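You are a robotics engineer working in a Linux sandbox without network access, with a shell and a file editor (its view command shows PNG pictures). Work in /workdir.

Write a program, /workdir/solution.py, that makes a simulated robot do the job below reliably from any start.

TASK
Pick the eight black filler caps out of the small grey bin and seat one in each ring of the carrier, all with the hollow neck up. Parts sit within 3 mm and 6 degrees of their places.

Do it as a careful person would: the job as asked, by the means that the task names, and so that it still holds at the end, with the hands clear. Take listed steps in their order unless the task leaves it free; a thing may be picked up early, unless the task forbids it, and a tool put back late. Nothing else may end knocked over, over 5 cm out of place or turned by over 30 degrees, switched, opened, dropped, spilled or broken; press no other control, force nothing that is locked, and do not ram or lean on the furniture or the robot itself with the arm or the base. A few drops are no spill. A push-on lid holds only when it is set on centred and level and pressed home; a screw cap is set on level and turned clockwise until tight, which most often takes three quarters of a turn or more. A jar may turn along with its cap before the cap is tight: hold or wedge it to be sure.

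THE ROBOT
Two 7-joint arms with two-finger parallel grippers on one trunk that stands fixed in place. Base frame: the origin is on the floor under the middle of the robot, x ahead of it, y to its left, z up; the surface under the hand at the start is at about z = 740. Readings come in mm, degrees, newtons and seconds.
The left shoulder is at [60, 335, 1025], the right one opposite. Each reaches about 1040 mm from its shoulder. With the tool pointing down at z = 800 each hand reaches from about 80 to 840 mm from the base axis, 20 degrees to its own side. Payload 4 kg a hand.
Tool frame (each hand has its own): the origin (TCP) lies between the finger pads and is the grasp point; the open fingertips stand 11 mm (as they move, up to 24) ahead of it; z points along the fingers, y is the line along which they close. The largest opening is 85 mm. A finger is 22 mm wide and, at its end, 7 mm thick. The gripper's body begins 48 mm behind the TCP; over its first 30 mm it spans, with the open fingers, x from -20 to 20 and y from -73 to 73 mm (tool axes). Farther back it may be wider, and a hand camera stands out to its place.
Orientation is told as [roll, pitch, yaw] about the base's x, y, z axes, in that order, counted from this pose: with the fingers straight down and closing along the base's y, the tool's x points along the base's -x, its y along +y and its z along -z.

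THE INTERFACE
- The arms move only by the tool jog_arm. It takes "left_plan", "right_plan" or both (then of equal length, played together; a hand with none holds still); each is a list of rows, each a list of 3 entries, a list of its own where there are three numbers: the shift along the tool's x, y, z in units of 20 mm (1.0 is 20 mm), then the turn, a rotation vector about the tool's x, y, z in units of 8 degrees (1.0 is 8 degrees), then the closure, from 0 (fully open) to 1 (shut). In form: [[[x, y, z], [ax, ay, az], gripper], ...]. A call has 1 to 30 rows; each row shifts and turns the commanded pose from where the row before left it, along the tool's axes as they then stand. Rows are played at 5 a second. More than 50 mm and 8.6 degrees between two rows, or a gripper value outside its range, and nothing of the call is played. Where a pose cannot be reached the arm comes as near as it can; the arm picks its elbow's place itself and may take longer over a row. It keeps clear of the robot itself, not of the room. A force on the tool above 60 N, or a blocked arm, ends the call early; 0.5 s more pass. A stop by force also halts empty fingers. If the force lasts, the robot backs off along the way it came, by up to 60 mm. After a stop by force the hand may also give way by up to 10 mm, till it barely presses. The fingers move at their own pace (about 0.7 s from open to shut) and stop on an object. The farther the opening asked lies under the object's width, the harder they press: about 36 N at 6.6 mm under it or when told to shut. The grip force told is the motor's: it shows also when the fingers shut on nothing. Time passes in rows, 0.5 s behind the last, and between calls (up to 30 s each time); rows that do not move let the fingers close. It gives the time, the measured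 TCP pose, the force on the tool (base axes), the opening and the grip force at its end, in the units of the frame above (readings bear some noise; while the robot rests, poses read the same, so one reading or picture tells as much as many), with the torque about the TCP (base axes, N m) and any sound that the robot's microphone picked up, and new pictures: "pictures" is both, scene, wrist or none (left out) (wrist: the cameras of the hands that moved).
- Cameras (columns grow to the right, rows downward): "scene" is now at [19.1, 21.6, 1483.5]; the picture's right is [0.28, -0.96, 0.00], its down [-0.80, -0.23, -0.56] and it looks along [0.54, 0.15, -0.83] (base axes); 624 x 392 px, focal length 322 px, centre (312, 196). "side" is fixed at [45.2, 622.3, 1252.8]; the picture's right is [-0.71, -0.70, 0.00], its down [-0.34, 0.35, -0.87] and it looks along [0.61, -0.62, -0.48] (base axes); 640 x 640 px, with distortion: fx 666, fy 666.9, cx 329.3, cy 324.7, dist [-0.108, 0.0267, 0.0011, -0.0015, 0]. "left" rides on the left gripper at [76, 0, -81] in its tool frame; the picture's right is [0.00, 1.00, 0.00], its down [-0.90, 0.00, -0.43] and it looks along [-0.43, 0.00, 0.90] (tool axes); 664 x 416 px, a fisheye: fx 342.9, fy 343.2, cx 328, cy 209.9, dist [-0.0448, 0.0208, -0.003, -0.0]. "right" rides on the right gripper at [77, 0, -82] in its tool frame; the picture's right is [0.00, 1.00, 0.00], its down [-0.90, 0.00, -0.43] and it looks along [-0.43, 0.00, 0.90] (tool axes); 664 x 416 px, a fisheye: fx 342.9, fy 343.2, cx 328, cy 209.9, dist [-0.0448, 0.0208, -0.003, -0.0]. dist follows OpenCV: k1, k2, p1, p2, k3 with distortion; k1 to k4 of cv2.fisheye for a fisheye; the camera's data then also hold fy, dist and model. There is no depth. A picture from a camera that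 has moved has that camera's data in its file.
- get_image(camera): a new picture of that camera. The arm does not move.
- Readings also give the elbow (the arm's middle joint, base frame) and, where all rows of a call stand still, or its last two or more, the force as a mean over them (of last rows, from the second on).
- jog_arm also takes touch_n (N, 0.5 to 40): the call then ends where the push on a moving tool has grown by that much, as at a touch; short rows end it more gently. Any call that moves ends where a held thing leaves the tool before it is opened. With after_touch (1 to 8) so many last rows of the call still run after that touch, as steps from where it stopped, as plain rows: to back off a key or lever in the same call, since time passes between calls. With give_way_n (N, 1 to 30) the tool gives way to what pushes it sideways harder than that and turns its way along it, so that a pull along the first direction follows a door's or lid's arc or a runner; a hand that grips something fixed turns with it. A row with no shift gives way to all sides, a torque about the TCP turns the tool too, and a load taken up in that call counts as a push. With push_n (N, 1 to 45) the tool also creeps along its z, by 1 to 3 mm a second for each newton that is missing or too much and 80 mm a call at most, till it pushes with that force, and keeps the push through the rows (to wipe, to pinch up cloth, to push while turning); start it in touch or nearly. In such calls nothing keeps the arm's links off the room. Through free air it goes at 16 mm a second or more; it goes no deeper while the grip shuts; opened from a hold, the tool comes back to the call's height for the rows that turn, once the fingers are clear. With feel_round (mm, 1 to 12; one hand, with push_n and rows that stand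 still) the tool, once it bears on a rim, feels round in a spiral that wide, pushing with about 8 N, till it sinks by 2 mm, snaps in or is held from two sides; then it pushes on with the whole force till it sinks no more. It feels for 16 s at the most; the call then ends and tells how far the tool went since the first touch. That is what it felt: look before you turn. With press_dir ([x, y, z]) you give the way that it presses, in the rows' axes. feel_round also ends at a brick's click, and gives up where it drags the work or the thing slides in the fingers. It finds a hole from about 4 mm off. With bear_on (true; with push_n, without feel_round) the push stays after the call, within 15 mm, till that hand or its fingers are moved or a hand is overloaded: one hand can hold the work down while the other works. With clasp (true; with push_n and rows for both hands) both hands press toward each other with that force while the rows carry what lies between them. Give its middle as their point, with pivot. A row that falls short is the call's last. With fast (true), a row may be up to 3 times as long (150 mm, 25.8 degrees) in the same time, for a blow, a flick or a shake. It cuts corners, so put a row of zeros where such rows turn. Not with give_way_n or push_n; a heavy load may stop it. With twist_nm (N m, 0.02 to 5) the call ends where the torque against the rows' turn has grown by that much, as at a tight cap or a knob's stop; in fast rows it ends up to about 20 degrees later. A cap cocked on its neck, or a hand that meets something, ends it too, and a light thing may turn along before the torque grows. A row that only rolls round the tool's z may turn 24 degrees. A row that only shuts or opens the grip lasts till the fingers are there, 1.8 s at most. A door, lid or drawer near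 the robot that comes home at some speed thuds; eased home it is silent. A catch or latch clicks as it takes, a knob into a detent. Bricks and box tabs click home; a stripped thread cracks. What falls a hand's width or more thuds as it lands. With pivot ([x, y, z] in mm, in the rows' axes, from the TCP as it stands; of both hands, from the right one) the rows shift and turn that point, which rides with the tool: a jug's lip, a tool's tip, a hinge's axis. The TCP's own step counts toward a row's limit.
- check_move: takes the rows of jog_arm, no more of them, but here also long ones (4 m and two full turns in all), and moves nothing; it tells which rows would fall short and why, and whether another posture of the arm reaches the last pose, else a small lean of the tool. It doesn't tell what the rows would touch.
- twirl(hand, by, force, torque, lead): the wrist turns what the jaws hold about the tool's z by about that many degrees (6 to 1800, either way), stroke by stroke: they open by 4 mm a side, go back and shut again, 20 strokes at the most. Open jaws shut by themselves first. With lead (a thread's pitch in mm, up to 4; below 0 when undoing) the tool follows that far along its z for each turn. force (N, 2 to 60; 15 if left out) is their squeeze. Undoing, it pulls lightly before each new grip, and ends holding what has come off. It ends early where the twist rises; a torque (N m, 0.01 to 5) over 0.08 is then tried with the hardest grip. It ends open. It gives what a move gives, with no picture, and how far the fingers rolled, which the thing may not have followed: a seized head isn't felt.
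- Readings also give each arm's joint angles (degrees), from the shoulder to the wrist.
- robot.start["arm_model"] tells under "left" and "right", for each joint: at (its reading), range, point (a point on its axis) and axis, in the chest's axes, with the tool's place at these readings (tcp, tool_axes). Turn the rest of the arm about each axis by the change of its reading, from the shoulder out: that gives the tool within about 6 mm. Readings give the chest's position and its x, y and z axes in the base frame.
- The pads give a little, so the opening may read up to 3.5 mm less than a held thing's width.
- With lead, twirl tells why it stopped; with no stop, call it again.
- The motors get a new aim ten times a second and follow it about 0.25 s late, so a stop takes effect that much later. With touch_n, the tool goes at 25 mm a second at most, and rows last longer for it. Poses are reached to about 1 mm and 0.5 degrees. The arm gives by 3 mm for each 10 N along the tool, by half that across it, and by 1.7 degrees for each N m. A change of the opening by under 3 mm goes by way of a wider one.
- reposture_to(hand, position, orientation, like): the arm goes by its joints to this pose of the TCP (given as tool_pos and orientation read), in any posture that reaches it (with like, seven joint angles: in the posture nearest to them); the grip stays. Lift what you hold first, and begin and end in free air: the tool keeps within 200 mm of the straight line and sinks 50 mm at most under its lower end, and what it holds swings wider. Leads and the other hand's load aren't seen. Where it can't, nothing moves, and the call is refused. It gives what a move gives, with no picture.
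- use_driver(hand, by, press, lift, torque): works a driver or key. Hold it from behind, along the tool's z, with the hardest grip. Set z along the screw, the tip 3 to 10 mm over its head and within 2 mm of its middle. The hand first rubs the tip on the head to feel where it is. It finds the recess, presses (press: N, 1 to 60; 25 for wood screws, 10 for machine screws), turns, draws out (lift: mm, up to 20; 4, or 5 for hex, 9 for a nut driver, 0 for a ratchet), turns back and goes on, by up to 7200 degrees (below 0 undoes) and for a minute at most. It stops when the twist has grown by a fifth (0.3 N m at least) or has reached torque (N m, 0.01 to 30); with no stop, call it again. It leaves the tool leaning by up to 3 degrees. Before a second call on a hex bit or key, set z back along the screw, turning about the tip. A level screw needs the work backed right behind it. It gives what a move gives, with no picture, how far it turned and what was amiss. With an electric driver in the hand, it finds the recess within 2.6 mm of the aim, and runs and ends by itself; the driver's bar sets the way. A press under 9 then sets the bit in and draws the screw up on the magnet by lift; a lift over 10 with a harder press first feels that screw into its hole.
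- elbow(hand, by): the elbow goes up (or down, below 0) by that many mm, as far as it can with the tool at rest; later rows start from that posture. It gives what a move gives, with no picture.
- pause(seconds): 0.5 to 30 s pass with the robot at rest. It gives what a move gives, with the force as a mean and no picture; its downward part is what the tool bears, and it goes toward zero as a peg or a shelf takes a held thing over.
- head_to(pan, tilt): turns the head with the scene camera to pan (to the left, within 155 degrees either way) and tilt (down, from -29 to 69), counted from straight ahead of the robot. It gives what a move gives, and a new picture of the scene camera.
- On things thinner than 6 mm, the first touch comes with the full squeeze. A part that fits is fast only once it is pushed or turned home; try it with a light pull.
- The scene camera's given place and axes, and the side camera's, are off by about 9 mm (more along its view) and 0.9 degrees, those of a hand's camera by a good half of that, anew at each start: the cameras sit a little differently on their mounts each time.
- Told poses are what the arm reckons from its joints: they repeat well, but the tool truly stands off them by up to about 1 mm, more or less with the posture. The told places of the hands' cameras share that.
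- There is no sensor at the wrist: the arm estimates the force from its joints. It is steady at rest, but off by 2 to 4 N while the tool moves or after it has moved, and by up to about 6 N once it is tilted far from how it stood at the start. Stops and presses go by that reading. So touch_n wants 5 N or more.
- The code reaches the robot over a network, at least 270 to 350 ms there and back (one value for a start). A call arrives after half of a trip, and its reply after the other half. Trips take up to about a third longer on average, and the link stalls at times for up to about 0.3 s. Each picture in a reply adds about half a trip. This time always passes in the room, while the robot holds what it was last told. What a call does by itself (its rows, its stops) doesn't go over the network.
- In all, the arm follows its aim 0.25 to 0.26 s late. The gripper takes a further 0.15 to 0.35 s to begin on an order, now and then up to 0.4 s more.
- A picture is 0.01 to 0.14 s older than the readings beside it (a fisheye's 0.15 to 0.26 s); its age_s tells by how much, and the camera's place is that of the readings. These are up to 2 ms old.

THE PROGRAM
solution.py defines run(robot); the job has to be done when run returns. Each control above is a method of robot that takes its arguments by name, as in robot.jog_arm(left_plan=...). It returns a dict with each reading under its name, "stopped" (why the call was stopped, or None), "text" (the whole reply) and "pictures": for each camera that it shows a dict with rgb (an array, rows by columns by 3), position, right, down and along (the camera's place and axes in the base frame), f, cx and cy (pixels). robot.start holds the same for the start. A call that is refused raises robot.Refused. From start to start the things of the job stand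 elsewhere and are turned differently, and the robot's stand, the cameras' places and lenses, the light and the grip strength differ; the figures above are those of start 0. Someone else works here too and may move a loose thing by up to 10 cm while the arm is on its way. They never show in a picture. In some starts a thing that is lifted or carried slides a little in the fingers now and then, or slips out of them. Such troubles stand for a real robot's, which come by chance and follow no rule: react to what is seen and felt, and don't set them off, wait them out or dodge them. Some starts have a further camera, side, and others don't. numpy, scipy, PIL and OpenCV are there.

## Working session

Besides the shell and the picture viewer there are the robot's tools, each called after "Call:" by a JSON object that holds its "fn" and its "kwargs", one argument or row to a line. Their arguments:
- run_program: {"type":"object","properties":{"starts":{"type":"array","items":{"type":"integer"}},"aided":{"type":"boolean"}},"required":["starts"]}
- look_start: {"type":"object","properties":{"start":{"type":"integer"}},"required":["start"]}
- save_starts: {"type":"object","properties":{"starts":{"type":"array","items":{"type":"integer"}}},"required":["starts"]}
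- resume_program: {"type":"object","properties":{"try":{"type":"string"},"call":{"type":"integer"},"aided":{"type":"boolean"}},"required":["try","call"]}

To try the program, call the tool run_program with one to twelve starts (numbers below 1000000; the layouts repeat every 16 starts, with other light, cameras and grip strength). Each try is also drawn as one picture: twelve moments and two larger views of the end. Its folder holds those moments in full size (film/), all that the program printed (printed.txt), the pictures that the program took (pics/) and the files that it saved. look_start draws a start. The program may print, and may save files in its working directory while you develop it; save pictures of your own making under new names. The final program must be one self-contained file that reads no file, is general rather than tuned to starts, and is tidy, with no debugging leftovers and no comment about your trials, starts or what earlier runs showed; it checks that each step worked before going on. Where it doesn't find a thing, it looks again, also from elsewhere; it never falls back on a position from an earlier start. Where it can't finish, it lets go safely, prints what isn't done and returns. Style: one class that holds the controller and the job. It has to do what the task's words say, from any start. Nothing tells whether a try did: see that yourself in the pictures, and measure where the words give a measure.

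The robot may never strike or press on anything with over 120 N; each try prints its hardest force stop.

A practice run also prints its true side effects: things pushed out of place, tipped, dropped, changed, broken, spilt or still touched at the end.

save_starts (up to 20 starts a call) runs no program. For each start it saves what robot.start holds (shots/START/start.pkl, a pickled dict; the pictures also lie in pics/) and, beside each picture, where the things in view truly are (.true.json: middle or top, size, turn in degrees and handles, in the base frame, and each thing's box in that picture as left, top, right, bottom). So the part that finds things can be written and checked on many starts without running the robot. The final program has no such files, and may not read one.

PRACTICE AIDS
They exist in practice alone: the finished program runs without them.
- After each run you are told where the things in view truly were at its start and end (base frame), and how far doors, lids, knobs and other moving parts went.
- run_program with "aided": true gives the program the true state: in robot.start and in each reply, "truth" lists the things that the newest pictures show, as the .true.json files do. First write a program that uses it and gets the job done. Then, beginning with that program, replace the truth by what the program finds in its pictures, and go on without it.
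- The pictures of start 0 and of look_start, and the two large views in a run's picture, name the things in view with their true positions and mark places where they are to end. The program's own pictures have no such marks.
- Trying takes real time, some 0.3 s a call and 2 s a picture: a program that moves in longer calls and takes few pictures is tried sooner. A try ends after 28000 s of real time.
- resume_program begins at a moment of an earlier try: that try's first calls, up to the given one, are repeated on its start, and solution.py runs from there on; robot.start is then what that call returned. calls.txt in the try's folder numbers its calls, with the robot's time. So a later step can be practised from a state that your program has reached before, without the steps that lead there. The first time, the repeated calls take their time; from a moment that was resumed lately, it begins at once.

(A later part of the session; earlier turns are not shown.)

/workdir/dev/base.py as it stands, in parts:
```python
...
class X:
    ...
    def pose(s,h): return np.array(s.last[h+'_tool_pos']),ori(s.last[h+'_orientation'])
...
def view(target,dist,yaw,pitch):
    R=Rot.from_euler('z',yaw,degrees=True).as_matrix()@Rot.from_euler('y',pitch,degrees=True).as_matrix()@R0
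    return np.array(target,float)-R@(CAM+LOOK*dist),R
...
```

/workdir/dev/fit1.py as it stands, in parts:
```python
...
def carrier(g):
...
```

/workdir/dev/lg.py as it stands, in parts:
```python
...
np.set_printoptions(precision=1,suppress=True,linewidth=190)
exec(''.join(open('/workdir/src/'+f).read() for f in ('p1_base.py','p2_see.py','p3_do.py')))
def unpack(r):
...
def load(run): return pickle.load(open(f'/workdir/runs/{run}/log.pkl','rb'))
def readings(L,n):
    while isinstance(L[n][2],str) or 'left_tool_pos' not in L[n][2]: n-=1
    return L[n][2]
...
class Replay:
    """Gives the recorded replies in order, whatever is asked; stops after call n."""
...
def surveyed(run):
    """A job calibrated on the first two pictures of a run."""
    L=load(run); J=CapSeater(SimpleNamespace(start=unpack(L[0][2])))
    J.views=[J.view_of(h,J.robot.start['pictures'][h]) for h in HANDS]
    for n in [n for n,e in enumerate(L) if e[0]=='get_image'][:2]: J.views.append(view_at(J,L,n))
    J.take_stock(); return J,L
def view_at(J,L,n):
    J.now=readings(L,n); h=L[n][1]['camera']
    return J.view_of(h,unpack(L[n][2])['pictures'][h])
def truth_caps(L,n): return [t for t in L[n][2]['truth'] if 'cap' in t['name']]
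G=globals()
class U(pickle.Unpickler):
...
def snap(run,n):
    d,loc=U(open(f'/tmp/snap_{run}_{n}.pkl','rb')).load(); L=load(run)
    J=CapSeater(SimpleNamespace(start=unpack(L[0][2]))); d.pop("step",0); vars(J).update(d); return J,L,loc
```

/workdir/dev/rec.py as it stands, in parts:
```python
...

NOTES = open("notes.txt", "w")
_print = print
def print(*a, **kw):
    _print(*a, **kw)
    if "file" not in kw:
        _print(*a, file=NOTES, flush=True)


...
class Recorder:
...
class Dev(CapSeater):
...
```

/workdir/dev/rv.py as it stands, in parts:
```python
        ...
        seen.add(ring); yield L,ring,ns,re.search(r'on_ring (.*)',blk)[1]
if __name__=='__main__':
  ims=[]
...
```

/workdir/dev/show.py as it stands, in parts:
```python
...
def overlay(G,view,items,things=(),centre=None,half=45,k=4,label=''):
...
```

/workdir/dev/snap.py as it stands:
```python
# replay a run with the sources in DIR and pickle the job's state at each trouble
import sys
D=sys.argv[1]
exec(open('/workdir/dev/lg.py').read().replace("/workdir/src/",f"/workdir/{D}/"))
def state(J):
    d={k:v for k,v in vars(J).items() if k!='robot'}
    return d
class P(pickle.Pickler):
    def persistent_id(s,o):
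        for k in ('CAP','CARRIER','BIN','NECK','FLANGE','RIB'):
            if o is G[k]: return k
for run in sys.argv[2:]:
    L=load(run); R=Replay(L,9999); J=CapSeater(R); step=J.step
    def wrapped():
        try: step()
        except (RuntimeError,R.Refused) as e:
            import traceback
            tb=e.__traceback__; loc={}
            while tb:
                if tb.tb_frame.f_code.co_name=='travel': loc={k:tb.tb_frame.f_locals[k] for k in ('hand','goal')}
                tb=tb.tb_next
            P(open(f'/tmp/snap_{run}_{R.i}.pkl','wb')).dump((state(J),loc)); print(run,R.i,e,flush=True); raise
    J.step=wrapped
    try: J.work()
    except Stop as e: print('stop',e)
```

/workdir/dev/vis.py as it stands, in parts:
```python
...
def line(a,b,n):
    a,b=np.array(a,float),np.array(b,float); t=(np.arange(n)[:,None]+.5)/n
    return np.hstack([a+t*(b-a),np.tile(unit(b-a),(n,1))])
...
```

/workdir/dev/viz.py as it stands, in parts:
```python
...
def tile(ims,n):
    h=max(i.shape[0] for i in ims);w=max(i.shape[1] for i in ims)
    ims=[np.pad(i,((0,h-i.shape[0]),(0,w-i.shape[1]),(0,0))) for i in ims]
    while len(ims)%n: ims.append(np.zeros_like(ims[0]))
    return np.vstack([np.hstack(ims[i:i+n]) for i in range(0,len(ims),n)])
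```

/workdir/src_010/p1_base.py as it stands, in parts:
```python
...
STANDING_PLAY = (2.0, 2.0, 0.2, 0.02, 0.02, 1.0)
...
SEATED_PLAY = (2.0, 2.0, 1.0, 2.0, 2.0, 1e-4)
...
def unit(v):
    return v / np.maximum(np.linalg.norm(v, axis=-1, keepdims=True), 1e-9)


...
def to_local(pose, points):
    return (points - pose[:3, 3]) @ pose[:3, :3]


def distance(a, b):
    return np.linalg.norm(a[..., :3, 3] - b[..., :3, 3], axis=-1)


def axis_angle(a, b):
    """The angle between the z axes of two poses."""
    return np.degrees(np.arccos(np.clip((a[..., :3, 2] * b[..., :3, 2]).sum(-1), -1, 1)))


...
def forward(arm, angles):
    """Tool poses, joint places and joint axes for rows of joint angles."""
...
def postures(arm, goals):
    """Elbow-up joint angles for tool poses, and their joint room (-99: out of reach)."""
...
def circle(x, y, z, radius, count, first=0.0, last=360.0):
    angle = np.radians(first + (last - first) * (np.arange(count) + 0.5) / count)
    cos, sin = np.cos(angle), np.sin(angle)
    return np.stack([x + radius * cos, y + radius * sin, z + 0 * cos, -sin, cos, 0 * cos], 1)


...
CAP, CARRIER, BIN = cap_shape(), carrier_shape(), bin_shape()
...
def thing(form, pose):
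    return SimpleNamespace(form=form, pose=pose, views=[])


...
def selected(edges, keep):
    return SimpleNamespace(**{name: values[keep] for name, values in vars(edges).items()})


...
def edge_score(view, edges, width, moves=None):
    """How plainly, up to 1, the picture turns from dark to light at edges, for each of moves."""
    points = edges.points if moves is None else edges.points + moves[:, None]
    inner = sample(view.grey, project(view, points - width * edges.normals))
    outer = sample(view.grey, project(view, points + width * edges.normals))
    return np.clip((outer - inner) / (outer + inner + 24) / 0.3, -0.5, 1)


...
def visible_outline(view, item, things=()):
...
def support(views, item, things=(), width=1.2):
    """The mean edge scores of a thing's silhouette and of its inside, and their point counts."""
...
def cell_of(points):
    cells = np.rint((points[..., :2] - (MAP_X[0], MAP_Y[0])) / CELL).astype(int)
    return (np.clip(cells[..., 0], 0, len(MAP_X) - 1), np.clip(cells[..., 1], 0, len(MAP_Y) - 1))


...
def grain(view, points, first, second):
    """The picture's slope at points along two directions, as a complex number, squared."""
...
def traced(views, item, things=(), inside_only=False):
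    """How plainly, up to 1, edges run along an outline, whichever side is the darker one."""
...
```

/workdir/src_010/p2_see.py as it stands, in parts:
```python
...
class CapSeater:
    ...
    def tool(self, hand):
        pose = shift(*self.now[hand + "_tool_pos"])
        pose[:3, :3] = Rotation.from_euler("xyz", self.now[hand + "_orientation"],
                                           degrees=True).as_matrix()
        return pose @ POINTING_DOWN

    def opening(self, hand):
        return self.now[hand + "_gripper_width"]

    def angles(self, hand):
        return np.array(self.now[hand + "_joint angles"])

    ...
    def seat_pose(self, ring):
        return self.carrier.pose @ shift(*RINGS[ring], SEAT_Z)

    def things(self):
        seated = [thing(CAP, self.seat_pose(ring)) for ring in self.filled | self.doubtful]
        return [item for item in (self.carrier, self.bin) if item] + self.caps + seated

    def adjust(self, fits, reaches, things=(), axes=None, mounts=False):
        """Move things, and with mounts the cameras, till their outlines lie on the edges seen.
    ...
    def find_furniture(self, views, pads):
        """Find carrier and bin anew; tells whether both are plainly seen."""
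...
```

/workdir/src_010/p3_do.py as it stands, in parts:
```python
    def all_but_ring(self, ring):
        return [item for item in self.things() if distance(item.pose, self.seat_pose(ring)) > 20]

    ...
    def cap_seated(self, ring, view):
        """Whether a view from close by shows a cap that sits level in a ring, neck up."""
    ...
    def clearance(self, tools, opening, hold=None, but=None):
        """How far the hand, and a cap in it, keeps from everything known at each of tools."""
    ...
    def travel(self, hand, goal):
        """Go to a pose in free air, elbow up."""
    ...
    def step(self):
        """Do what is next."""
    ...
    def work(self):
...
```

```bash
cd /workdir && cat dev/show.py; cat dev/t_on.py; cat dev/viz.py | head -40
```

```text
import cv2,numpy as np
from viz import tile
def overlay(G,view,items,things=(),centre=None,half=45,k=4,label=''):
    im=cv2.cvtColor((255*(np.clip(view.grey,0,255)/255)**.55).astype(np.uint8),cv2.COLOR_GRAY2BGR)
    if centre is None: x0=y0=0; im=cv2.resize(im,None,fx=k,fy=k,interpolation=cv2.INTER_CUBIC)
    else:
        c=G['project'](view,np.array(centre,float)[None])[0]; x0,y0=int(c[0]-half),int(c[1]-half)
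        im=cv2.warpAffine(im,np.array([[k,0,-k*x0+(k-1)/2],[0,k,-k*y0+(k-1)/2]],float),(int(2*half*k),int(2*half*k)),flags=cv2.INTER_CUBIC)
    for it,col in items:
        P=G['visible_outline'](view,it,things).points
        for p in G['project'](view,P):
            cv2.circle(im,(int(round((p[0]-x0)*k+(k-1)/2)),int(round((p[1]-y0)*k+(k-1)/2))),1,col,-1)
    cv2.putText(im,label,(3,14),0,.5,(0,255,255),1)
    return im
exec(open('/workdir/dev/lg.py').read())
J,L=surveyed('008_start9'); print(J.doubtful)
ns=[n for n,e in enumerate(L) if e[0]=='get_image' and n>=203][:3]
vs=[view_at(J,L,n) for n in ns]
t=time.time(); c=J.identify_on_ring(5,vs); print(time.time()-t, c and (c.pose[:3,3],axis_angle(c.pose,shift())))
print([ (t['centre'],t['tilt']) for t in truth_caps(L,203) if 160<t['tilt']<175 and t['centre'][2]>790])
import cv2,numpy as np,pickle
def gam(im,g=0.55): return (255*(im/255.)**g).astype(np.uint8)
def crop(im,x0,y0,x1,y1,k,g=0.55):
    return cv2.resize(gam(im[y0:y1,x0:x1],g),None,fx=k,fy=k,interpolation=cv2.INTER_CUBIC)
def tile(ims,n):
    h=max(i.shape[0] for i in ims);w=max(i.shape[1] for i in ims)
    ims=[np.pad(i,((0,h-i.shape[0]),(0,w-i.shape[1]),(0,0))) for i in ims]
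    while len(ims)%n: ims.append(np.zeros_like(ims[0]))
    return np.vstack([np.hstack(ims[i:i+n]) for i in range(0,len(ims),n)])
```

```bash
cd /workdir && sed -i 's/open(f.\/tmp\/snap_{run}_{R.i}.pkl.,.wb.)/open(f"\/tmp\/snap_{run}_{R.i}.pkl","wb")/' dev/snap.py && cat > dev/snap2.py <<'E'
# replay a run with its own Dev class (solution copy) and pickle the job's state at each trouble
import sys,os,io
D=sys.argv[1]
exec(open('/workdir/dev/lg.py').read().replace("/workdir/src/",f"/workdir/{D}/"))
os.makedirs('/tmp/w',exist_ok=True); os.chdir('/tmp/w')
rec=open('/workdir/dev/rec.py').read()
import re
rec=re.sub(r'STRESS = \d+',f'STRESS = {sys.argv[2]}',rec).replace('open("notes.txt", "w")','io.StringIO()')
exec(rec)
class P(pickle.Pickler):
    def persistent_id(s,o):
        for k in ('CAP','CARRIER','BIN','NECK','FLANGE','RIB'):
            if o is G[k]: return k
for run in sys.argv[3:]:
    L=load(run); R=Replay(L,9999); rr=Recorder(R); rr.pack=lambda r:None; J=Dev(rr); step=J.step; travel=J.travel
    def dump(e,loc):
        P(open(f'/tmp/snap_{run}_{R.i}.pkl','wb')).dump(({k:v for k,v in vars(J).items() if k not in('robot','step','travel')},loc)); _print(run,R.i,e,flush=True)
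    def wtravel(hand,goal):
        try: travel(hand,goal)
        except RuntimeError as e:
            dump(e,dict(hand=hand,goal=goal)); e.done=True; raise
    def wrapped():
        try: step()
        except (RuntimeError,R.Refused) as e:
            if not hasattr(e,'done'): dump(e,{})
            raise
    J.step=wrapped; J.travel=wtravel
    try: J.work()
    except Stop as e: _print('stop',e)
E
(timeout 560 python3 dev/snap2.py src_010 4 010_start32 010_start42 > /tmp/s1.txt 2>&1 &) ; timeout 560 python3 dev/snap2.py src_010 4 010_start47 010_start33 > /tmp/s2.txt 2>&1; grep -v "^Looking" /tmp/s1.txt /tmp/s2.txt
```

```text
/tmp/s1.txt:010_start32 65 a cap slipped out of the right hand
/tmp/s1.txt:010_start32 132 a cap slipped out of the right hand
/tmp/s1.txt:010_start32 168 the carrier and the bin are not found
/tmp/s1.txt:010_start32 204 the carrier and the bin are not found
/tmp/s1.txt:010_start32 240 the carrier and the bin are not found
/tmp/s1.txt:010_start32 276 the carrier and the bin are not found
/tmp/s1.txt:010_start32 312 the carrier and the bin are not found
/tmp/s1.txt:010_start32 348 the carrier and the bin are not found
/tmp/s1.txt:010_start32 384 the carrier and the bin are not found
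/tmp/s1.txt:010_start32 420 the carrier and the bin are not found
/tmp/s1.txt:010_start32 456 the carrier and the bin are not found
/tmp/s1.txt:010_start32 492 the carrier and the bin are not found
/tmp/s1.txt:010_start32 528 the carrier and the bin are not found
/tmp/s1.txt:Not done: 4 rings are not seen to hold a cap.
/tmp/s1.txt:010_start42 108 a cap slipped out of the right hand
/tmp/s1.txt:010_start42 130 a cap slipped out of the right hand
/tmp/s1.txt:010_start42 177 a cap slipped out of the right hand
/tmp/s1.txt:010_start42 204 a cap slipped out of the left hand
/tmp/s1.txt:010_start42 255 no loose cap is found within reach
/tmp/s1.txt:010_start42 275 no loose cap is found within reach
/tmp/s1.txt:010_start42 300 no free way for the right hand
/tmp/s1.txt:Done: all caps are seen to sit in their rings.
/tmp/s2.txt:010_start47 45 a cap slipped out of the left hand
/tmp/s2.txt:010_start47 125 a cap slipped out of the left hand
/tmp/s2.txt:010_start47 198 a cap slipped out of the left hand
/tmp/s2.txt:010_start47 246 a cap slipped out of the right hand
/tmp/s2.txt:010_start47 320 no loose cap is found within reach
/tmp/s2.txt:010_start47 350 no free way for the left hand
/tmp/s2.txt:010_start47 353 no free way for the left hand
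/tmp/s2.txt:010_start47 357 no free way for the right hand
/tmp/s2.txt:010_start47 383 no free way for the left hand
/tmp/s2.txt:010_start47 386 no free way for the left hand
/tmp/s2.txt:010_start47 443 no free way for the right hand
/tmp/s2.txt:Done: all caps are seen to sit in their rings.
/tmp/s2.txt:010_start33 145 a cap slipped out of the left hand
/tmp/s2.txt:010_start33 200 a cap slipped out of the right hand
/tmp/s2.txt:010_start33 259 no free way for the left hand
/tmp/s2.txt:010_start33 263 a cap slipped out of the right hand
/tmp/s2.txt:010_start33 265 no free way for the left hand
/tmp/s2.txt:010_start33 294 no free way for the left hand
/tmp/s2.txt:010_start33 314 no free way for the left hand
/tmp/s2.txt:010_start33 327 no free way for the left hand
/tmp/s2.txt:010_start33 343 no free way for the left hand
/tmp/s2.txt:010_start33 359 no free way for the left hand
/tmp/s2.txt:010_start33 375 no free way for the left hand
/tmp/s2.txt:010_start33 403 no loose cap is found within reach
/tmp/s2.txt:010_start33 418 no free way for the left hand
```

```bash
cd /workdir && cat > /tmp/a.py <<'E'
exec(open('/workdir/dev/lg.py').read())
ims=[]
for run,n in [('010_start42',300),('010_start47',350),('010_start47',353),('010_start47',357),('010_start47',383),('010_start47',443),('010_start33',259),('010_start33',265),('010_start33',314)]:
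    J,L,loc=snap(run,n); h,goal=loc['hand'],loc['goal']; arm=J.arms[h]
    (q,),_=postures(arm,goal[None]); s=J.angles(h)
    print(run,n,h,'from',J.tool(h)[:3,3],s,'to',goal[:3,3],q)
    an=np.linspace(s,q,17); tools=forward(arm,an)[0]; line=np.linspace(tools[0],tools[-1],17)
    print('   gaps',J.clearance(tools,J.opening(h),J.held.get(h)),'sink',line[:,2,3].min()-tools[:,2,3].min(),'dev',distance(tools,line).max())
    if n in(300,350,259):
        im=np.dstack([J.table_seen*90,J.other_seen*90,(J.free_room==0)*255]).astype(np.uint8)
        for t in tools: i,j=cell_of(t[:3,3]); cv2.circle(im,(int(j),int(i)),2,(255,255,255),-1)
        ims.append(np.ascontiguousarray(im[::-1,::-1]))
cv2.imwrite('v/a.png',tile(ims,2))
E
python3 /tmp/a.py
```

```text
010_start42 300 right from [ 384.  -100.7  884.6] [ 23.1  27.5  -2.7 105.5 -14.6  54.2  49.9] to [403.6  51.4 899.4] [ 84.8  64.1   0.  105.1  85.3  90.9 100.7]
   gaps [ 42.  42.  39.  27.  24.  12.   0. -15.   6.  15.  30.  27.  51.  45.  36.  51.  54.] sink 50.24411818138981 dev 176.4103738554253
010_start47 350 left from [ 380.3  149.9 1019.9] [ 29.   -2.  -13.6 119.2  22.6  46.3 -55.9] to [330.  530.  919.8] [ -36.7   13.4    0.   117.2   -0.    49.3 -143.3]
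   gaps [-36.  -45.  -51.  -51.  -51.  -51.  -51.  -51.  -40.2 -14.8  10.8  37.2  62.6  88.6 113.8 139.5 159.4] sink 0.0 dev 56.80649549092516
010_start47 353 left from [ 380.3  149.9 1019.9] [ 29.   -2.  -13.6 119.2  22.6  46.3 -55.9] to [630.1 130.2 884.7] [ 19.2  47.6   0.   63.7  -0.1  68.6 -20.2]
   gaps [-36.  -42.  -51.  -51.  -51.  -51.  -39.  -12.   15.   42.   69.   96.  123.  150.  152.6 138.9 124.4] sink 0.0 dev 35.122941475980774
010_start47 357 right from [ 345.  -420.2  919.8] [-15.5   9.    2.7 123.2  -0.6  47.8  18.7] to [ 610.  -190.  1019.7] [ 18.3  20.9   0.   91.1  10.9  44.7 -24.5]
   gaps [-26.8 -29.8 -29.8 -29.8 -23.3 -16.8  -9.    0.1   6.   13.8  23.2  33.7  37.2  36.8  36.5  36.   39. ] sink 0.0 dev 48.42990142022985
010_start47 383 left from [ 379.8  150.2 1019.7] [ 29.2  -2.1 -13.4 119.4  22.7  46.2 -56.2] to [330.  530.  919.5] [ -36.7   13.5    0.   117.3   -0.    49.3 -143.3]
   gaps [-36.  -45.  -51.  -51.  -51.  -51.  -51.  -51.  -42.5 -17.5   8.1  34.4  59.6  85.6 110.8 136.5 159.4] sink 0.0 dev 56.546653638006404
010_start47 443 right from [267.4 224.7 885.1] [ 62.5  48.3  -6.   63.3  -3.7  71.2 106.1] to [498.5 207.3 884.7] [ 54.3  56.9   0.   45.    8.5  72.3 124.7]
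   gaps [ 18.   30.   42.  -51.  -51.  -48.  -39.  -30.  -24.  -15.   -6.    3.    9.   18.   25.8  28.4  34.5] sink 3.6247478755212796 dev 10.628316814307869
010_start33 259 left from [493.7  23.2 899.3] [   0.6   65.8    0.7   94.9  -80.8   93.6 -109. ] to [330.  530.  919.5] [ -36.8   13.4    0.   117.3   -0.    49.3 -143.2]
   gaps [ 37.1  85.   51.8  45.   41.7  40.9  34.   19.    8.7   5.8  11.9  40.8  38.7  43.7  57.   90.2 105.2] sink 19.50526092943562 dev 40.79272381226493
010_start33 265 left from [493.6  23.  899.2] [   0.6   65.9    0.7   94.8  -80.8   93.7 -109. ] to [330.  530.  919.5] [ -36.8   13.4    0.   117.3   -0.    49.3 -143.2]
   gaps [ 36.8  85.   51.6  44.8  41.5  40.7  34.   22.    8.7   5.8  11.9  40.8  38.7  43.7  57.   90.2 105.2] sink 19.392493271380545 dev 40.80845029020451
010_start33 314 left from [330.1 529.9 920. ] [-35.   13.2   2.  117.5  -0.6  49.1  37.4] to [ 640.   400.  1019.7] [-14.3  24.7   0.   85.2 -18.   50.4  43.4]
   gaps [-15. -51. -51. -51. -51. -51. -51. -51. -45. -33. -24. -15.  -6.   6.  15.  21.  30.] sink 0.0 dev 32.34729115790829
```

View /workdir/v/a.png

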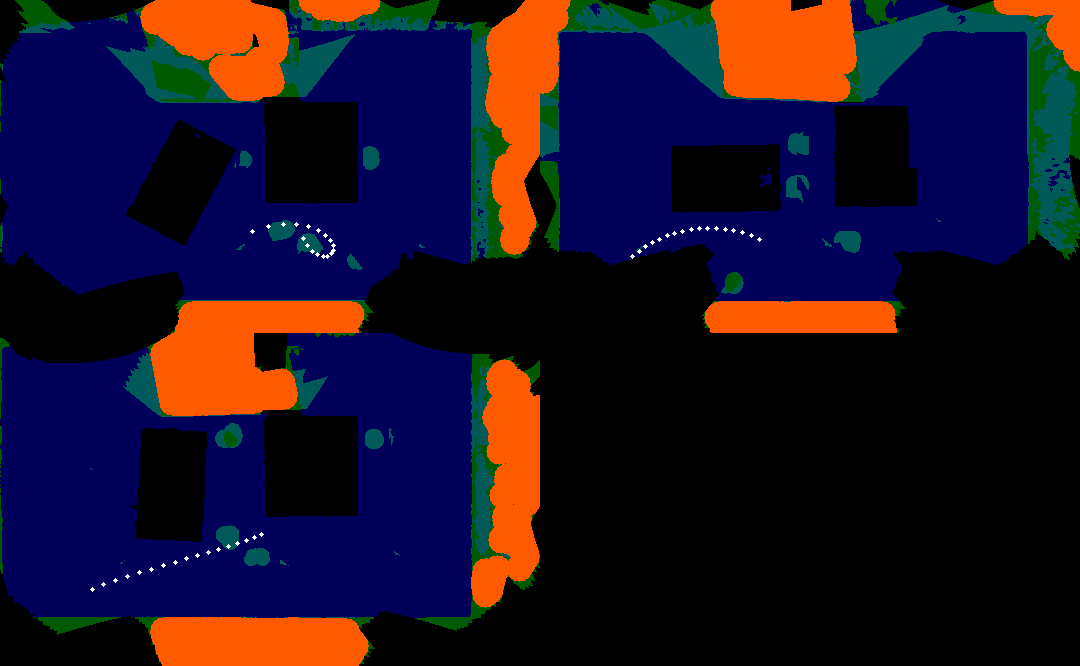

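```bash
cd /workdir && cat > /tmp/a.py <<'E'
exec(open('/workdir/dev/lg.py').read())
J,L,loc=snap('010_start32',168)
print(J.carrier.pose[:3,3],J.bin.pose[:3,3],J.filled,J.doubtful)
print([(t['name'],t['centre'],t.get('yaw'),t.get('tilt')) for t in L[166][2]['truth']] if 'truth' in L[166][2] else '')
old=G['traced']
def tr(views,item,things=(),inside_only=False):
    r=old(views,item,things,inside_only); print('traced',item.pose[:3,3],np.degrees(np.arctan2(item.pose[1,0],item.pose[0,0])),r); return r
G['traced']=tr
print(len(J.views))
print(tr(J.views,J.carrier,J.things()),tr(J.views,J.bin,J.things()))
for k in (2,4,6,8,10): print(k,J.find_furniture(J.views[:k],[]))
cv2.imwrite('v/a.png',tile([show.overlay(G,v,[(J.carrier,(0,255,0)),(J.bin,(0,0,255))],k=1) for v in J.views[:4]],2))
E
python3 /tmp/a.py
```

```text
[587.7 221.1 740.3] [ 671.6 -107.5  740. ] {0, 1, 2, np.int64(3)} set()
[('ring carrier', [588.0, 221.0, 772.0], 22.0, 0), ('black filler cap', [723.0, 206.0, 803.0], -45.0, 180), ('black filler cap', [593.0, -114.0, 762.0], 25.0, 0), ('black filler cap', [648.0, 178.0, 809.0], -72.0, 138), ('black filler cap', [501.0, 117.0, 803.0], 66.0, 180), ('black filler cap', [578.0, -47.0, 762.0], -109.0, 162), ('black filler cap', [791.0, -27.0, 762.0], 174.0, 0), ('black filler cap', [575.0, 146.0, 803.0], 172.0, 180), ('black filler cap', [758.0, -198.0, 762.0], 50.0, 0), ('small parts bin', [672.0, -110.0, 770.0], -90.0, 0)]
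10
traced [587.7 221.1 740.3] 21.95889067541373 0.8839607
traced [ 671.6 -107.5  740. ] 0.17507057773994134 0.6813849
0.8839607 0.6813849
traced [587.3 220.9 741.1] 21.767868787848457 0.8379813
traced [ 759.6 -146.   736.7] 26.656350633402788 0.06181464
2 False
traced [587.1 220.9 739.9] 21.703161410464464 0.8823074
traced [ 719.1 -107.7  738.3] 0.15370842013600336 0.3072749
4 False
traced [587.  221.  740.3] 21.805498420754514 0.8643348
traced [804.5 551.2 740.2] 9.298773897542757 0.019340271
6 False
traced [587.  220.8 740.6] 21.85428519735117 0.8731012
traced [815.6 593.9 740.4] 0.2339950534256989 -0.006497387
8 False
traced [587.  220.9 740.7] 21.84565479113564 0.8613589
traced [815.8 593.8 740.4] -0.05451684665117636 -0.00498641
10 False
```

View /workdir/v/a.png

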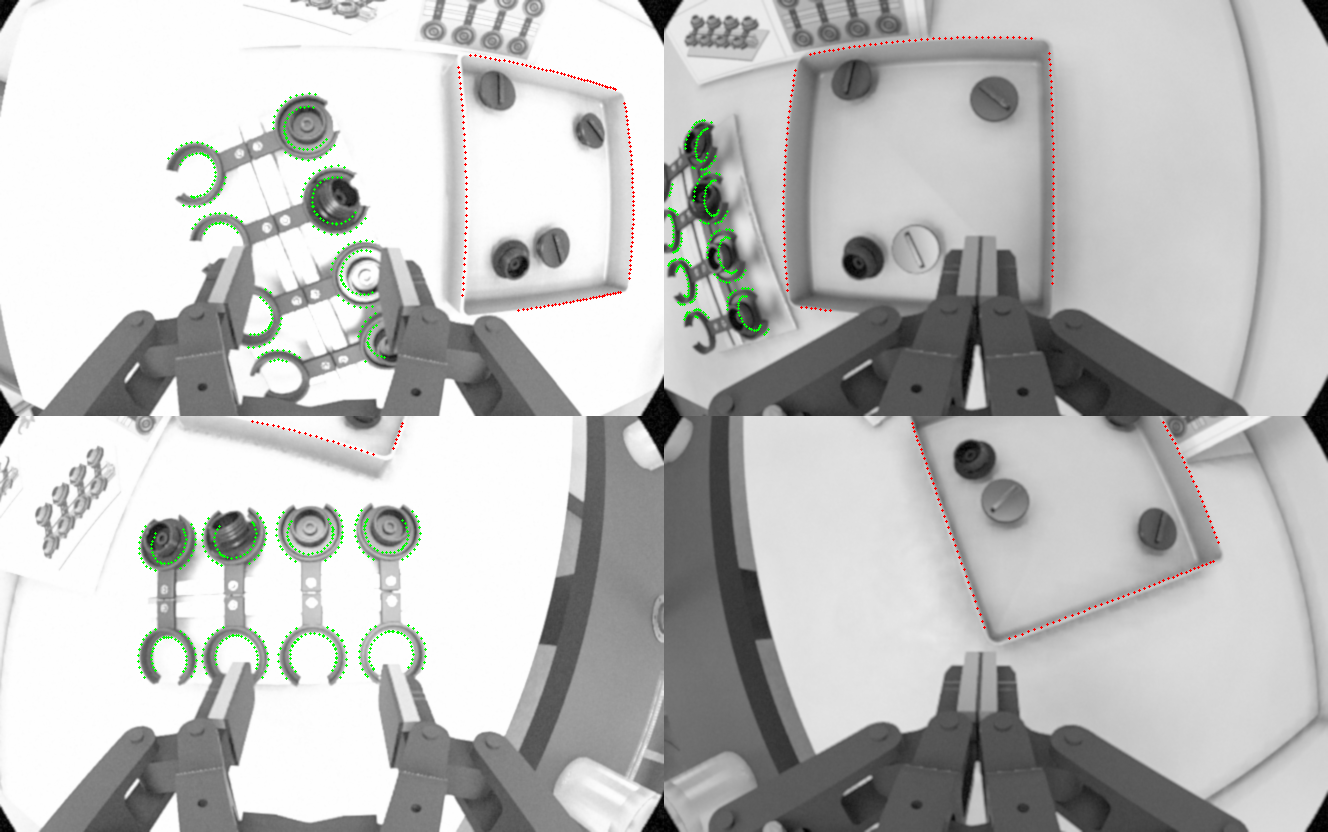

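```bash
cd /workdir && sed -n 28,58p runs/010_start32/notes.txt | cut -c1-220; cat dev/t_ring.py; cat dev/t_see.py; ls shots | tr '\n' ' '
```

```text
[128s #58]   look_at err [-0.7  1.4  0.7] tilt 162/162 3 views; caps 6
[136s #60]   grasp right 37.7 F [1.0, 0.4, -0.8]
[138s #61] seat right
[148s #65] DROP at [648.9 155.8 884.6] 38.2
Looking again: a cap slipped out of the right hand.
[192s #84] survey: filled [0] doubtful [1, 2] table 740.0 carrier [586.7 220.7 740. ] bin [ 671.6 -107.5  740. ] caps [(677, -156, 762, 18), (789, -26, 763, 179), (756, -196, 763, 179), (586, -21, 762, 18), (591, -113, 7
[192s #84] INSPECT 1
[206s #89]   ring 1 seated err [-0.1  0.9 -0.1] tilt 180/180
[206s #89] INSPECT 2
[211s #93]   ring 2 seated err [ 0.8 -1.4 -6.2] tilt 180/139
[211s #93] plan none
[211s #93] plan left 38.2 tilt -10 cost 0.6 [586.7 -21.2 762.7]
[217s #97]   look_at err [-1.   0.5  0.7] tilt 162/162 3 views; caps 5
[217s #97] plan left 38.2 tilt -10 cost 0.3 [587.  -21.5 762.7]
[223s #100]   look_at err [-0.6  0.4  0.6] tilt 162/162 3 views; caps 5
[232s #102]   grasp left 36.0 F [0.6, 0.7, 0.8]
[234s #103] seat left
[238s #106]   hold 0.8 [-0.7  0.1 -0.4] 0.0 traced [0.94] err [-0.1 -0.2  0.5] tilt 180/179
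[243s #109]   hold 0.3 [-0.3 -0.1  0. ] 0.0 traced [0.95] err [-0.2 -0.1 -0.3] tilt 180/180
[247s #110]   release left F [0.0, 0.8, 2.4] cap at [723.4 205.8 804.1] carrier err [-0.3  0.1]
[251s #114]   ring 3 seated err [ 0.1  0.6 -0. ] tilt 180/180
[251s #114] plan none
[251s #114] plan right 38.2 tilt -10 cost 1.4 [ 677.6 -156.   762.6]
[270s #122]   look_at err [-0.9  1.5  0.4] tilt 161/162 3 views; caps 4
[270s #122] plan right 38.2 tilt -10 cost 0.3 [ 678.1 -156.5  762.4]
[276s #125]   look_at err [-0.8  1.3  0.1] tilt 162/162 3 views; caps 4
[283s #127]   grasp right 36.5 F [0.1, 0.5, 0.2]
[285s #128] seat right
   #130 jog_arm heard: thud
[292s #132] DROP at [615.2 -41.  893.2] 38.2
Looking again: a cap slipped out of the right hand.
exec(open('/workdir/dev/lg.py').read())
# post-release views
for run in sys.argv[1:]:
    J,L=surveyed(run)
    import re
    notes=open(f'runs/{run}/notes.txt').read()
    for m in re.finditer(r'#(\d+)\]\s+ring (\d) (\w+) (.*)',notes):
        n,ring=int(m[1]),int(m[2])
        if L[n][0]!='get_image' or readings(L,n)[L[n][1]['camera']+'_tool_pos'][2]>950: continue
        v=view_at(J,L,n)
        J.adjust([(J.carrier,[v],STANDING_PLAY)],(4,3,2,2),J.things()+[thing(CAP,J.seat_pose(ring))])
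        seat,others=J.seat_pose(ring),J.all_but_ring(ring)
        cap=thing(CAP,seat); J.adjust([(cap,[v],SEATED_PLAY)],(4,3,2,2),others); f=support([v],cap,others)
        print(run[4:],n,ring,m[3][:4],m[4],'| d %.1f a %.1f rim %.2f(%d) mouth %.2f(%d) tr_in %.2f tr %.2f'%(distance(cap.pose,seat),axis_angle(cap.pose,seat),f.rim,f.count,f.mouth,f.mouth_count,traced([v],cap,inside_only=True),traced([v],cap,others)),J.cap_seated(ring,v),J.ring_empty(ring,[v]))
        if m[3]=='seated': J.filled.add(ring)
exec(open('/workdir/dev/lg.py').read())
ims=[]
def job(run):
    if run.startswith('006'):
        L=load(run); J=CapSeater(SimpleNamespace(start=L[0]))
        for i in (0,2):
            J.now=L[i]
            for h in HANDS: J.views.append(J.view_of(h,L[i]['pictures'][h]))
        J.take_stock(); return J,L[0]['truth']+L[2]['truth']
    J,L=surveyed(run); return J,L[0][2]['truth']+sum([e[2]['truth'] for e in L if e[0]=='get_image'][:2],[])
for run in sys.argv[1:]:
    t0=time.time(); J,T=job(run); tc={tuple(t['centre']):t for t in T if 'cap' in t['name']}; out=[]; used=set()
    for c in J.caps:
        k=min(tc,key=lambda k:np.linalg.norm(k-c.pose[:3,3])); e=np.linalg.norm(k-c.pose[:3,3]); dt=180-axis_angle(c.pose,shift())-tc[k]['tilt']
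        if e<4 and abs(dt)<6: used.add(k); out.append(f'{e:.1f}')
        else:
            f=support(c.views,c,J.things()); out.append(f'BAD{c.pose[:3,3]} lean{axis_angle(c.pose,shift()):.0f} nv{len(c.views)} rim{f.rim:.2f}/{f.count} m{f.mouth:.2f}/{f.mouth_count}')
            ims.append(show.overlay(G,c.views[-1],[(c,(0,0,255))],J.things(),c.pose[:3,3],45,3,run))
    for r in J.filled:
        for v in J.views[-2:]: ims.append(show.overlay(G,v,[(thing(CAP,J.seat_pose(r)),(0,0,255))],[],J.seat_pose(r)[:3,3],45,3,run+' ring'))
    print(run,len(J.caps),'filled',J.filled,' '.join(out),'missing',[k for k in tc if k not in used],f't{time.time()-t0:.1f}')
if ims: cv2.imwrite('/workdir/v/a.png',tile(ims[:24],6))
0 1 10 11 12 13 14 15 2 3 4 5 6 7 8 9 
```

```bash
cd /workdir && cat > /tmp/a.py <<'E'
exec(open('/workdir/dev/lg.py').read())
J,L=surveyed('010_start32')
ims=[]
for n,ring in((89,1),(93,2)):
    v=view_at(J,L,n)
    J.filled={0,1}; J.doubtful={2}
    J.adjust([(J.carrier,[v],STANDING_PLAY)],(4,3,2,2),J.things())
    seat,others=J.seat_pose(ring),J.all_but_ring(ring)
    cap=thing(CAP,seat); J.adjust([(cap,[v],SEATED_PLAY)],(4,3,2,2),others); f=support([v],cap,others)
    print('d %.1f a %.1f rim %.2f(%d) mouth %.2f(%d) tr_in %.2f tr %.2f'%(distance(cap.pose,seat),axis_angle(cap.pose,seat),f.rim,f.count,f.mouth,f.mouth_count,traced([v],cap,inside_only=True),traced([v],cap,others)))
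    ims+=[show.overlay(G,v,[],others,seat[:3,3],70,3),show.overlay(G,v,[(cap,(0,0,255))],others,seat[:3,3],70,3)]
cv2.imwrite('v/a.png',tile(ims,4))
E
python3 /tmp/a.py
```

```text
d 0.1 a 0.5 rim 0.00(0) mouth 0.99(58) tr_in 0.92 tr 0.92
d 1.7 a 0.3 rim 0.00(0) mouth 0.51(58) tr_in 0.62 tr 0.62
```

View /workdir/v/a.png

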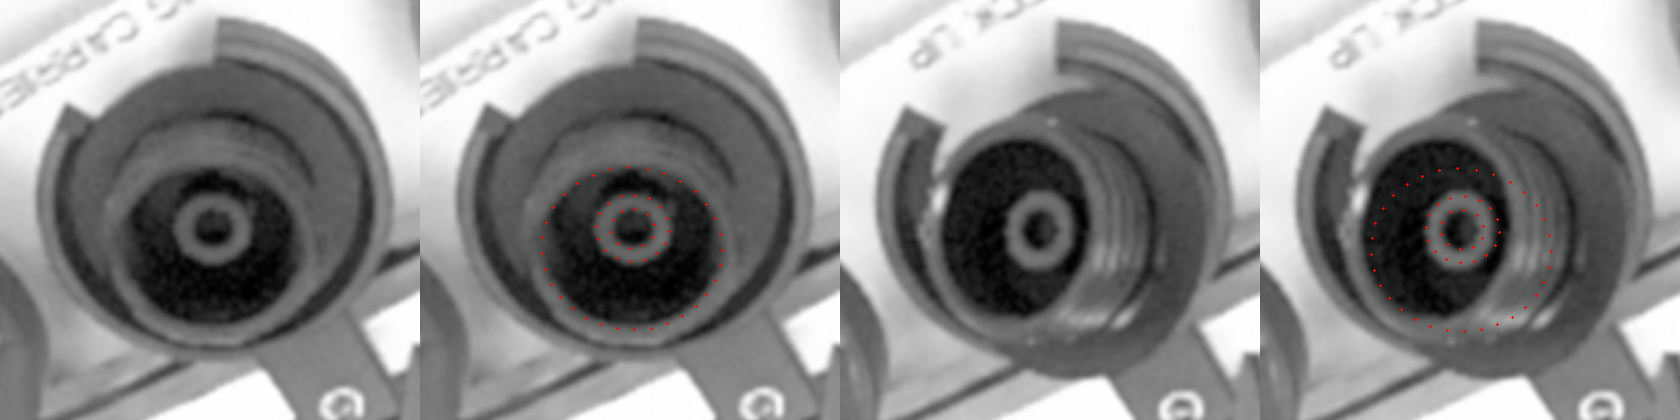

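```bash
cd /workdir && cat > dev/t_ring2.py <<'E'
exec(open('/workdir/dev/lg.py').read())
import re
out=[]
for run in sys.argv[2:]:
    J,L=surveyed(run)
    notes=open(f'runs/{run}/notes.txt').read()
    for m in re.finditer(r'#(\d+)\]\s+(?:ring|RING) (\d) (\w+) (.*)',notes):
        n,ring=int(m[1]),int(m[2])
        if L[n][0]!='get_image' or readings(L,n)[L[n][1]['camera']+'_tool_pos'][2]>950: continue
        v=view_at(J,L,n); T=truth_caps(L,n)
        J.filled={r for r in range(8) for t in T if np.linalg.norm(t['centre']-J.seat_pose(r)[:3,3])<20}; J.caps=[]; J.doubtful=set()
        J.adjust([(J.carrier,[v],STANDING_PLAY)],(4,3,2,2),J.things())
        s=J.seat_pose(ring); t=min(T,key=lambda t:np.linalg.norm(t['centre']-s[:3,3]))
        v.green=None
        out.append(dict(run=run,n=n,ring=ring,view=v,carrier=J.carrier.pose,bin=J.bin.pose,filled=set(J.filled),off=to_local(s,np.array(t['centre'],float)),tilt=t['tilt'],table=J.table_z))
class P(pickle.Pickler):
    def persistent_id(s,o):
        for k in ('CAP','CARRIER','BIN','NECK','FLANGE','RIB'):
            if o is G[k]: return k
for o in out: o['view'].grey=o['view'].grey.astype(np.float16); o['view'].clear=None
P(open(sys.argv[1],'wb')).dump(out); print(len(out))
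E
(python3 dev/t_ring2.py /tmp/rings_a.pkl $(cd runs; ls -d 009*) > /tmp/s1.txt 2>&1 &); python3 dev/t_ring2.py /tmp/rings_b.pkl $(cd runs; ls -d 008* 010*); sleep 20; cat /tmp/s1.txt; df -h /tmp | tail -1; free -g
```

```text
246
Traceback (most recent call last):
  File "/workdir/dev/t_ring2.py", line 13, in <module>
    s=J.seat_pose(ring); t=min(T,key=lambda t:np.linalg.norm(t['centre']-s[:3,3]))
                           ~~~^^^^^^^^^^^^^^^^^^^^^^^^^^^^^^^^^^^^^^^^^^^^^^^^^^^^
ValueError: min() iterable argument is empty
/dev/vda        252G  5.4G   76G   7% /
               total        used        free      shared  buff/cache   available
Mem:               3           0           2           0           1           3
Swap:              0           0           0
```

```bash
cd /workdir && sed -i 's/        J.filled={r for r/        if not T: continue\n        J.filled={r for r/' dev/t_ring2.py && python3 dev/t_ring2.py /tmp/rings_a.pkl $(cd runs; ls -d 009*); cat > dev/t_ring3.py <<'E'
exec(open('/workdir/dev/lg.py').read())
def cases():
    J,L=surveyed('010_start32')
    for f in ('/tmp/rings_a.pkl','/tmp/rings_b.pkl'):
        for o in U(open(f,'rb')).load():
            o=SimpleNamespace(**o); o.view.grey=o.view.grey.astype(np.float32)
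            J.carrier.pose,J.bin.pose,J.filled,J.caps,J.doubtful,J.table_z=o.carrier,o.bin,o.filled,[],set(),o.table
            yield J,o
if __name__=='__main__':
    rows=[]
    for J,o in cases():
        v=o.view; seat,others=J.seat_pose(o.ring),J.all_but_ring(o.ring)
        cap=thing(CAP,seat); J.adjust([(cap,[v],SEATED_PLAY)],(4,3,2,2),others); f=support([v],cap,others)
        e=visible_outline(v,cap,others); lip=selected(e,e.inside&(e.trust<1)); boss=selected(e,e.inside&(e.trust==1))
        def tr(edges):
            along = unit(np.cross(edges.normals, edges.points - v.pose[:3, 3]))
            sl = np.array([grain(v, edges.points + a * edges.normals, edges.normals, along) for a in (-1.2, 0, 1.2)])
            return (sl.real.sum(0) / (np.abs(sl).sum(0) + 0.02)).sum()/max(len(edges.points),1)
        good=o.tilt>=176 and np.linalg.norm(o.off)<4.5
        rows.append((good,o.run,o.n,o.tilt,o.off,distance(cap.pose,seat),f.mouth,f.mouth_count,edge_score(v,lip,1.2).sum()/max(len(lip.points),1),edge_score(v,boss,1.2).sum()/max(len(boss.points),1),tr(lip),tr(boss),J.cap_seated(o.ring,v)))
    fmt=lambda r:'%s #%d t%d %s d%.1f mouth %.2f(%d) lip %.2f boss %.2f | tr lip %.2f boss %.2f %s'%r[1:]
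    g=[r for r in rows if r[0]]; b=[r for r in rows if not r[0]]
    print(len(g),len(b))
    for k in (6,8,10): print('good, lowest',k); [print('  ',fmt(r)) for r in sorted(g,key=lambda r:r[k])[:9]]
    print('bad, highest'); [print('  ',fmt(r)) for r in sorted(b,key=lambda r:-r[6])[:10]]
    print('bad, highest'); [print('  ',fmt(r)) for r in sorted(b,key=lambda r:-r[10])[:6]]
E
python3 dev/t_ring3.py
```

```text
100
171 175
good, lowest 6
   010_start33 #96 t180 [ 0.1 -0.1  0. ] d0.6 mouth 0.54(58) lip 0.50 boss 0.60 | tr lip 0.78 boss 0.59 True
   008_start1 #142 t180 [ 0.1 -0.3  0.3] d0.2 mouth 0.58(58) lip 0.49 boss 0.70 | tr lip 0.77 boss 0.61 True
   010_start42 #255 t180 [ 0.  -0.6  0.3] d0.6 mouth 0.60(58) lip 0.62 boss 0.58 | tr lip 0.80 boss 0.68 True
   009_start28 #29 t180 [0.3 1.5 1.4] d0.6 mouth 0.61(58) lip 0.63 boss 0.58 | tr lip 0.80 boss 0.46 True
   008_start6 #30 t180 [ 0.3 -0.8  0.3] d0.3 mouth 0.61(58) lip 0.53 boss 0.70 | tr lip 0.74 boss 0.41 True
   009_start25 #93 t180 [0.7 0.4 0. ] d0.4 mouth 0.61(58) lip 0.70 boss 0.50 | tr lip 0.80 boss 0.71 True
   009_start23 #199 t180 [ 0.6 -0.2  0.2] d0.1 mouth 0.62(58) lip 0.64 boss 0.60 | tr lip 0.81 boss 0.61 True
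   010_start46 #50 t180 [-0.5 -0.5  0.7] d0.3 mouth 0.63(58) lip 0.62 boss 0.65 | tr lip 0.80 boss 0.39 True
   008_start0 #185 t180 [ 0.7 -0.2  0.2] d0.2 mouth 0.65(58) lip 0.58 boss 0.73 | tr lip 0.70 boss 0.49 True
good, lowest 8
   008_start1 #142 t180 [ 0.1 -0.3  0.3] d0.2 mouth 0.58(58) lip 0.49 boss 0.70 | tr lip 0.77 boss 0.61 True
   010_start33 #96 t180 [ 0.1 -0.1  0. ] d0.6 mouth 0.54(58) lip 0.50 boss 0.60 | tr lip 0.78 boss 0.59 True
   010_start47 #111 t180 [ 0.1 -0.1 -0.4] d0.3 mouth 0.65(58) lip 0.52 boss 0.81 | tr lip 0.75 boss 0.50 True
   008_start6 #30 t180 [ 0.3 -0.8  0.3] d0.3 mouth 0.61(58) lip 0.53 boss 0.70 | tr lip 0.74 boss 0.41 True
   009_start22 #125 t180 [ 0.1 -0.3 -0.4] d0.2 mouth 0.68(58) lip 0.55 boss 0.83 | tr lip 0.75 boss 0.73 True
   009_start18 #141 t180 [ 0.7  0.4 -0.1] d0.1 mouth 0.65(58) lip 0.56 boss 0.77 | tr lip 0.76 boss 0.69 True
   008_start0 #185 t180 [ 0.7 -0.2  0.2] d0.2 mouth 0.65(58) lip 0.58 boss 0.73 | tr lip 0.70 boss 0.49 True
   009_start18 #303 t180 [ 0.7  0.1 -0.1] d0.6 mouth 0.76(58) lip 0.62 boss 0.93 | tr lip 0.76 boss 0.63 True
   010_start46 #50 t180 [-0.5 -0.5  0.7] d0.3 mouth 0.63(58) lip 0.62 boss 0.65 | tr lip 0.80 boss 0.39 True
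good, lowest 10
   009_start18 #180 t180 [1.  0.7 0.5] d0.6 mouth 0.78(58) lip 0.72 boss 0.86 | tr lip 0.67 boss 0.65 True
   009_start28 #191 t180 [-0.2 -0.1  0.3] d0.5 mouth 0.82(58) lip 0.79 boss 0.86 | tr lip 0.67 boss 0.64 True
   010_start45 #28 t180 [-0.3 -0.2 -1.1] d0.7 mouth 0.70(58) lip 0.65 boss 0.75 | tr lip 0.69 boss 0.53 True
   008_start0 #185 t180 [ 0.7 -0.2  0.2] d0.2 mouth 0.65(58) lip 0.58 boss 0.73 | tr lip 0.70 boss 0.49 True
   010_start33 #29 t180 [ 0.5 -0.7 -0.1] d0.6 mouth 0.74(58) lip 0.63 boss 0.87 | tr lip 0.71 boss 0.65 True
   010_start40 #243 t180 [-0.3 -1.6  0.3] d0.2 mouth 0.79(58) lip 0.74 boss 0.84 | tr lip 0.72 boss 0.58 True
   008_start9 #78 t180 [0.2 1.  0.2] d1.2 mouth 0.86(58) lip 0.85 boss 0.88 | tr lip 0.72 boss 0.70 True
   009_start21 #28 t180 [1.1 0.4 0.5] d0.5 mouth 0.84(58) lip 0.78 boss 0.92 | tr lip 0.72 boss 0.80 True
   009_start28 #153 t180 [-1.  -0.1  0.4] d0.8 mouth 0.81(58) lip 0.73 boss 0.90 | tr lip 0.73 boss 0.67 True
bad, highest
   010_start32 #93 t139 [-0.1  1.7  5.8] d1.8 mouth 0.51(58) lip 0.16 boss 0.94 | tr lip 0.46 boss 0.82 True
   010_start46 #333 t109 [2.8 1.6 5.4] d1.1 mouth 0.21(58) lip 0.15 boss 0.27 | tr lip 0.22 boss 0.12 False
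   010_start46 #308 t109 [2.8 1.8 5.4] d0.8 mouth 0.19(58) lip 0.14 boss 0.26 | tr lip 0.18 boss 0.11 False
   010_start46 #358 t109 [3.  1.6 5.3] d0.8 mouth 0.19(58) lip 0.14 boss 0.24 | tr lip 0.21 boss 0.05 False
   010_start43 #100 t108 [2.8 3.2 4.8] d0.7 mouth 0.18(58) lip 0.24 boss 0.11 | tr lip 0.01 boss 0.15 False
   010_start43 #290 t108 [3.2 3.  4.9] d1.0 mouth 0.18(58) lip 0.22 boss 0.12 | tr lip 0.01 boss 0.08 False
   010_start43 #157 t108 [3.2 2.9 4.8] d0.6 mouth 0.18(58) lip 0.24 boss 0.10 | tr lip -0.02 boss 0.08 False
   010_start46 #183 t109 [3.  1.6 5.3] d1.1 mouth 0.17(58) lip 0.11 boss 0.26 | tr lip 0.24 boss 0.14 False
   010_start46 #158 t109 [2.9 1.8 5.2] d0.7 mouth 0.17(58) lip 0.11 boss 0.25 | tr lip 0.17 boss 0.08 False
   010_start45 #80 t101 [ 1.3 -2.6  4.2] d0.8 mouth 0.17(58) lip 0.14 boss 0.20 | tr lip 0.19 boss 0.17 False
bad, highest
   008_start9 #203 t165 [ 0.3 -1.4  5.3] d0.2 mouth 0.09(58) lip 0.20 boss -0.04 | tr lip 0.69 boss 0.34 False
   010_start40 #318 t140 [-0.7  3.8 -5.2] d1.1 mouth 0.11(58) lip 0.17 boss 0.02 | tr lip 0.51 boss 0.13 False
   010_start40 #433 t140 [-1.   3.3 -5.2] d1.2 mouth 0.09(58) lip 0.20 boss -0.05 | tr lip 0.49 boss 0.06 False
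   010_start40 #118 t140 [-1.   3.7 -5.3] d0.9 mouth 0.05(58) lip 0.12 boss -0.04 | tr lip 0.47 boss -0.15 False
   010_start32 #93 t139 [-0.1  1.7  5.8] d1.8 mouth 0.51(58) lip 0.16 boss 0.94 | tr lip 0.46 boss 0.82 True
   010_start40 #195 t140 [-1.6  3.4 -5.3] d0.7 mouth 0.01(58) lip -0.03 boss 0.06 | tr lip 0.46 boss -0.06 False
```

Call:
{"fn": "save_starts", "kwargs": {
  "starts": [100,101,102,103,104,105,106,107,108,109,110,111,112,113,114,115,116,117,118,119]
}}

```text
shots/100: start.pkl, pics/000_scene.true.json, pics/000_right.true.json, pics/000_left.true.json, pics/000_side.true.json
shots/101: start.pkl, pics/000_scene.true.json, pics/000_right.true.json, pics/000_left.true.json, pics/000_side.true.json
shots/102: start.pkl, pics/000_scene.true.json, pics/000_right.true.json, pics/000_left.true.json, pics/000_side.true.json
shots/103: start.pkl, pics/000_scene.true.json, pics/000_right.true.json, pics/000_left.true.json, pics/000_side.true.json
shots/104: start.pkl, pics/000_scene.true.json, pics/000_right.true.json, pics/000_left.true.json, pics/000_side.true.json
shots/105: start.pkl, pics/000_scene.true.json, pics/000_right.true.json, pics/000_left.true.json, pics/000_side.true.json
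shots/106: start.pkl, pics/000_scene.true.json, pics/000_right.true.json, pics/000_left.true.json, pics/000_side.true.json
shots/107: start.pkl, pics/000_scene.true.json, pics/000_right.true.json, pics/000_left.true.json, pics/000_side.true.json
shots/108: start.pkl, pics/000_scene.true.json, pics/000_right.true.json, pics/000_left.true.json, pics/000_side.true.json
shots/109: start.pkl, pics/000_scene.true.json, pics/000_right.true.json, pics/000_left.true.json, pics/000_side.true.json
shots/110: start.pkl, pics/000_scene.true.json, pics/000_right.true.json, pics/000_left.true.json, pics/000_side.true.json
shots/111: start.pkl, pics/000_scene.true.json, pics/000_right.true.json, pics/000_left.true.json, pics/000_side.true.json
shots/112: start.pkl, pics/000_scene.true.json, pics/000_right.true.json, pics/000_left.true.json, pics/000_side.true.json
shots/113: start.pkl, pics/000_scene.true.json, pics/000_right.true.json, pics/000_left.true.json, pics/000_side.true.json
shots/114: start.pkl, pics/000_scene.true.json, pics/000_right.true.json, pics/000_left.true.json, pics/000_side.true.json
shots/115: start.pkl, pics/000_scene.true.json, pics/000_right.true.json, pics/000_left.true.json, pics/000_side.true.json
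shots/116: start.pkl, pics/000_scene.true.json, pics/000_right.true.json, pics/000_left.true.json, pics/000_side.true.json
shots/117: start.pkl, pics/000_scene.true.json, pics/000_right.true.json, pics/000_left.true.json, pics/000_side.true.json
shots/118: start.pkl, pics/000_scene.true.json, pics/000_right.true.json, pics/000_left.true.json, pics/000_side.true.json
shots/119: start.pkl, pics/000_scene.true.json, pics/000_right.true.json, pics/000_left.true.json, pics/000_side.true.json
```

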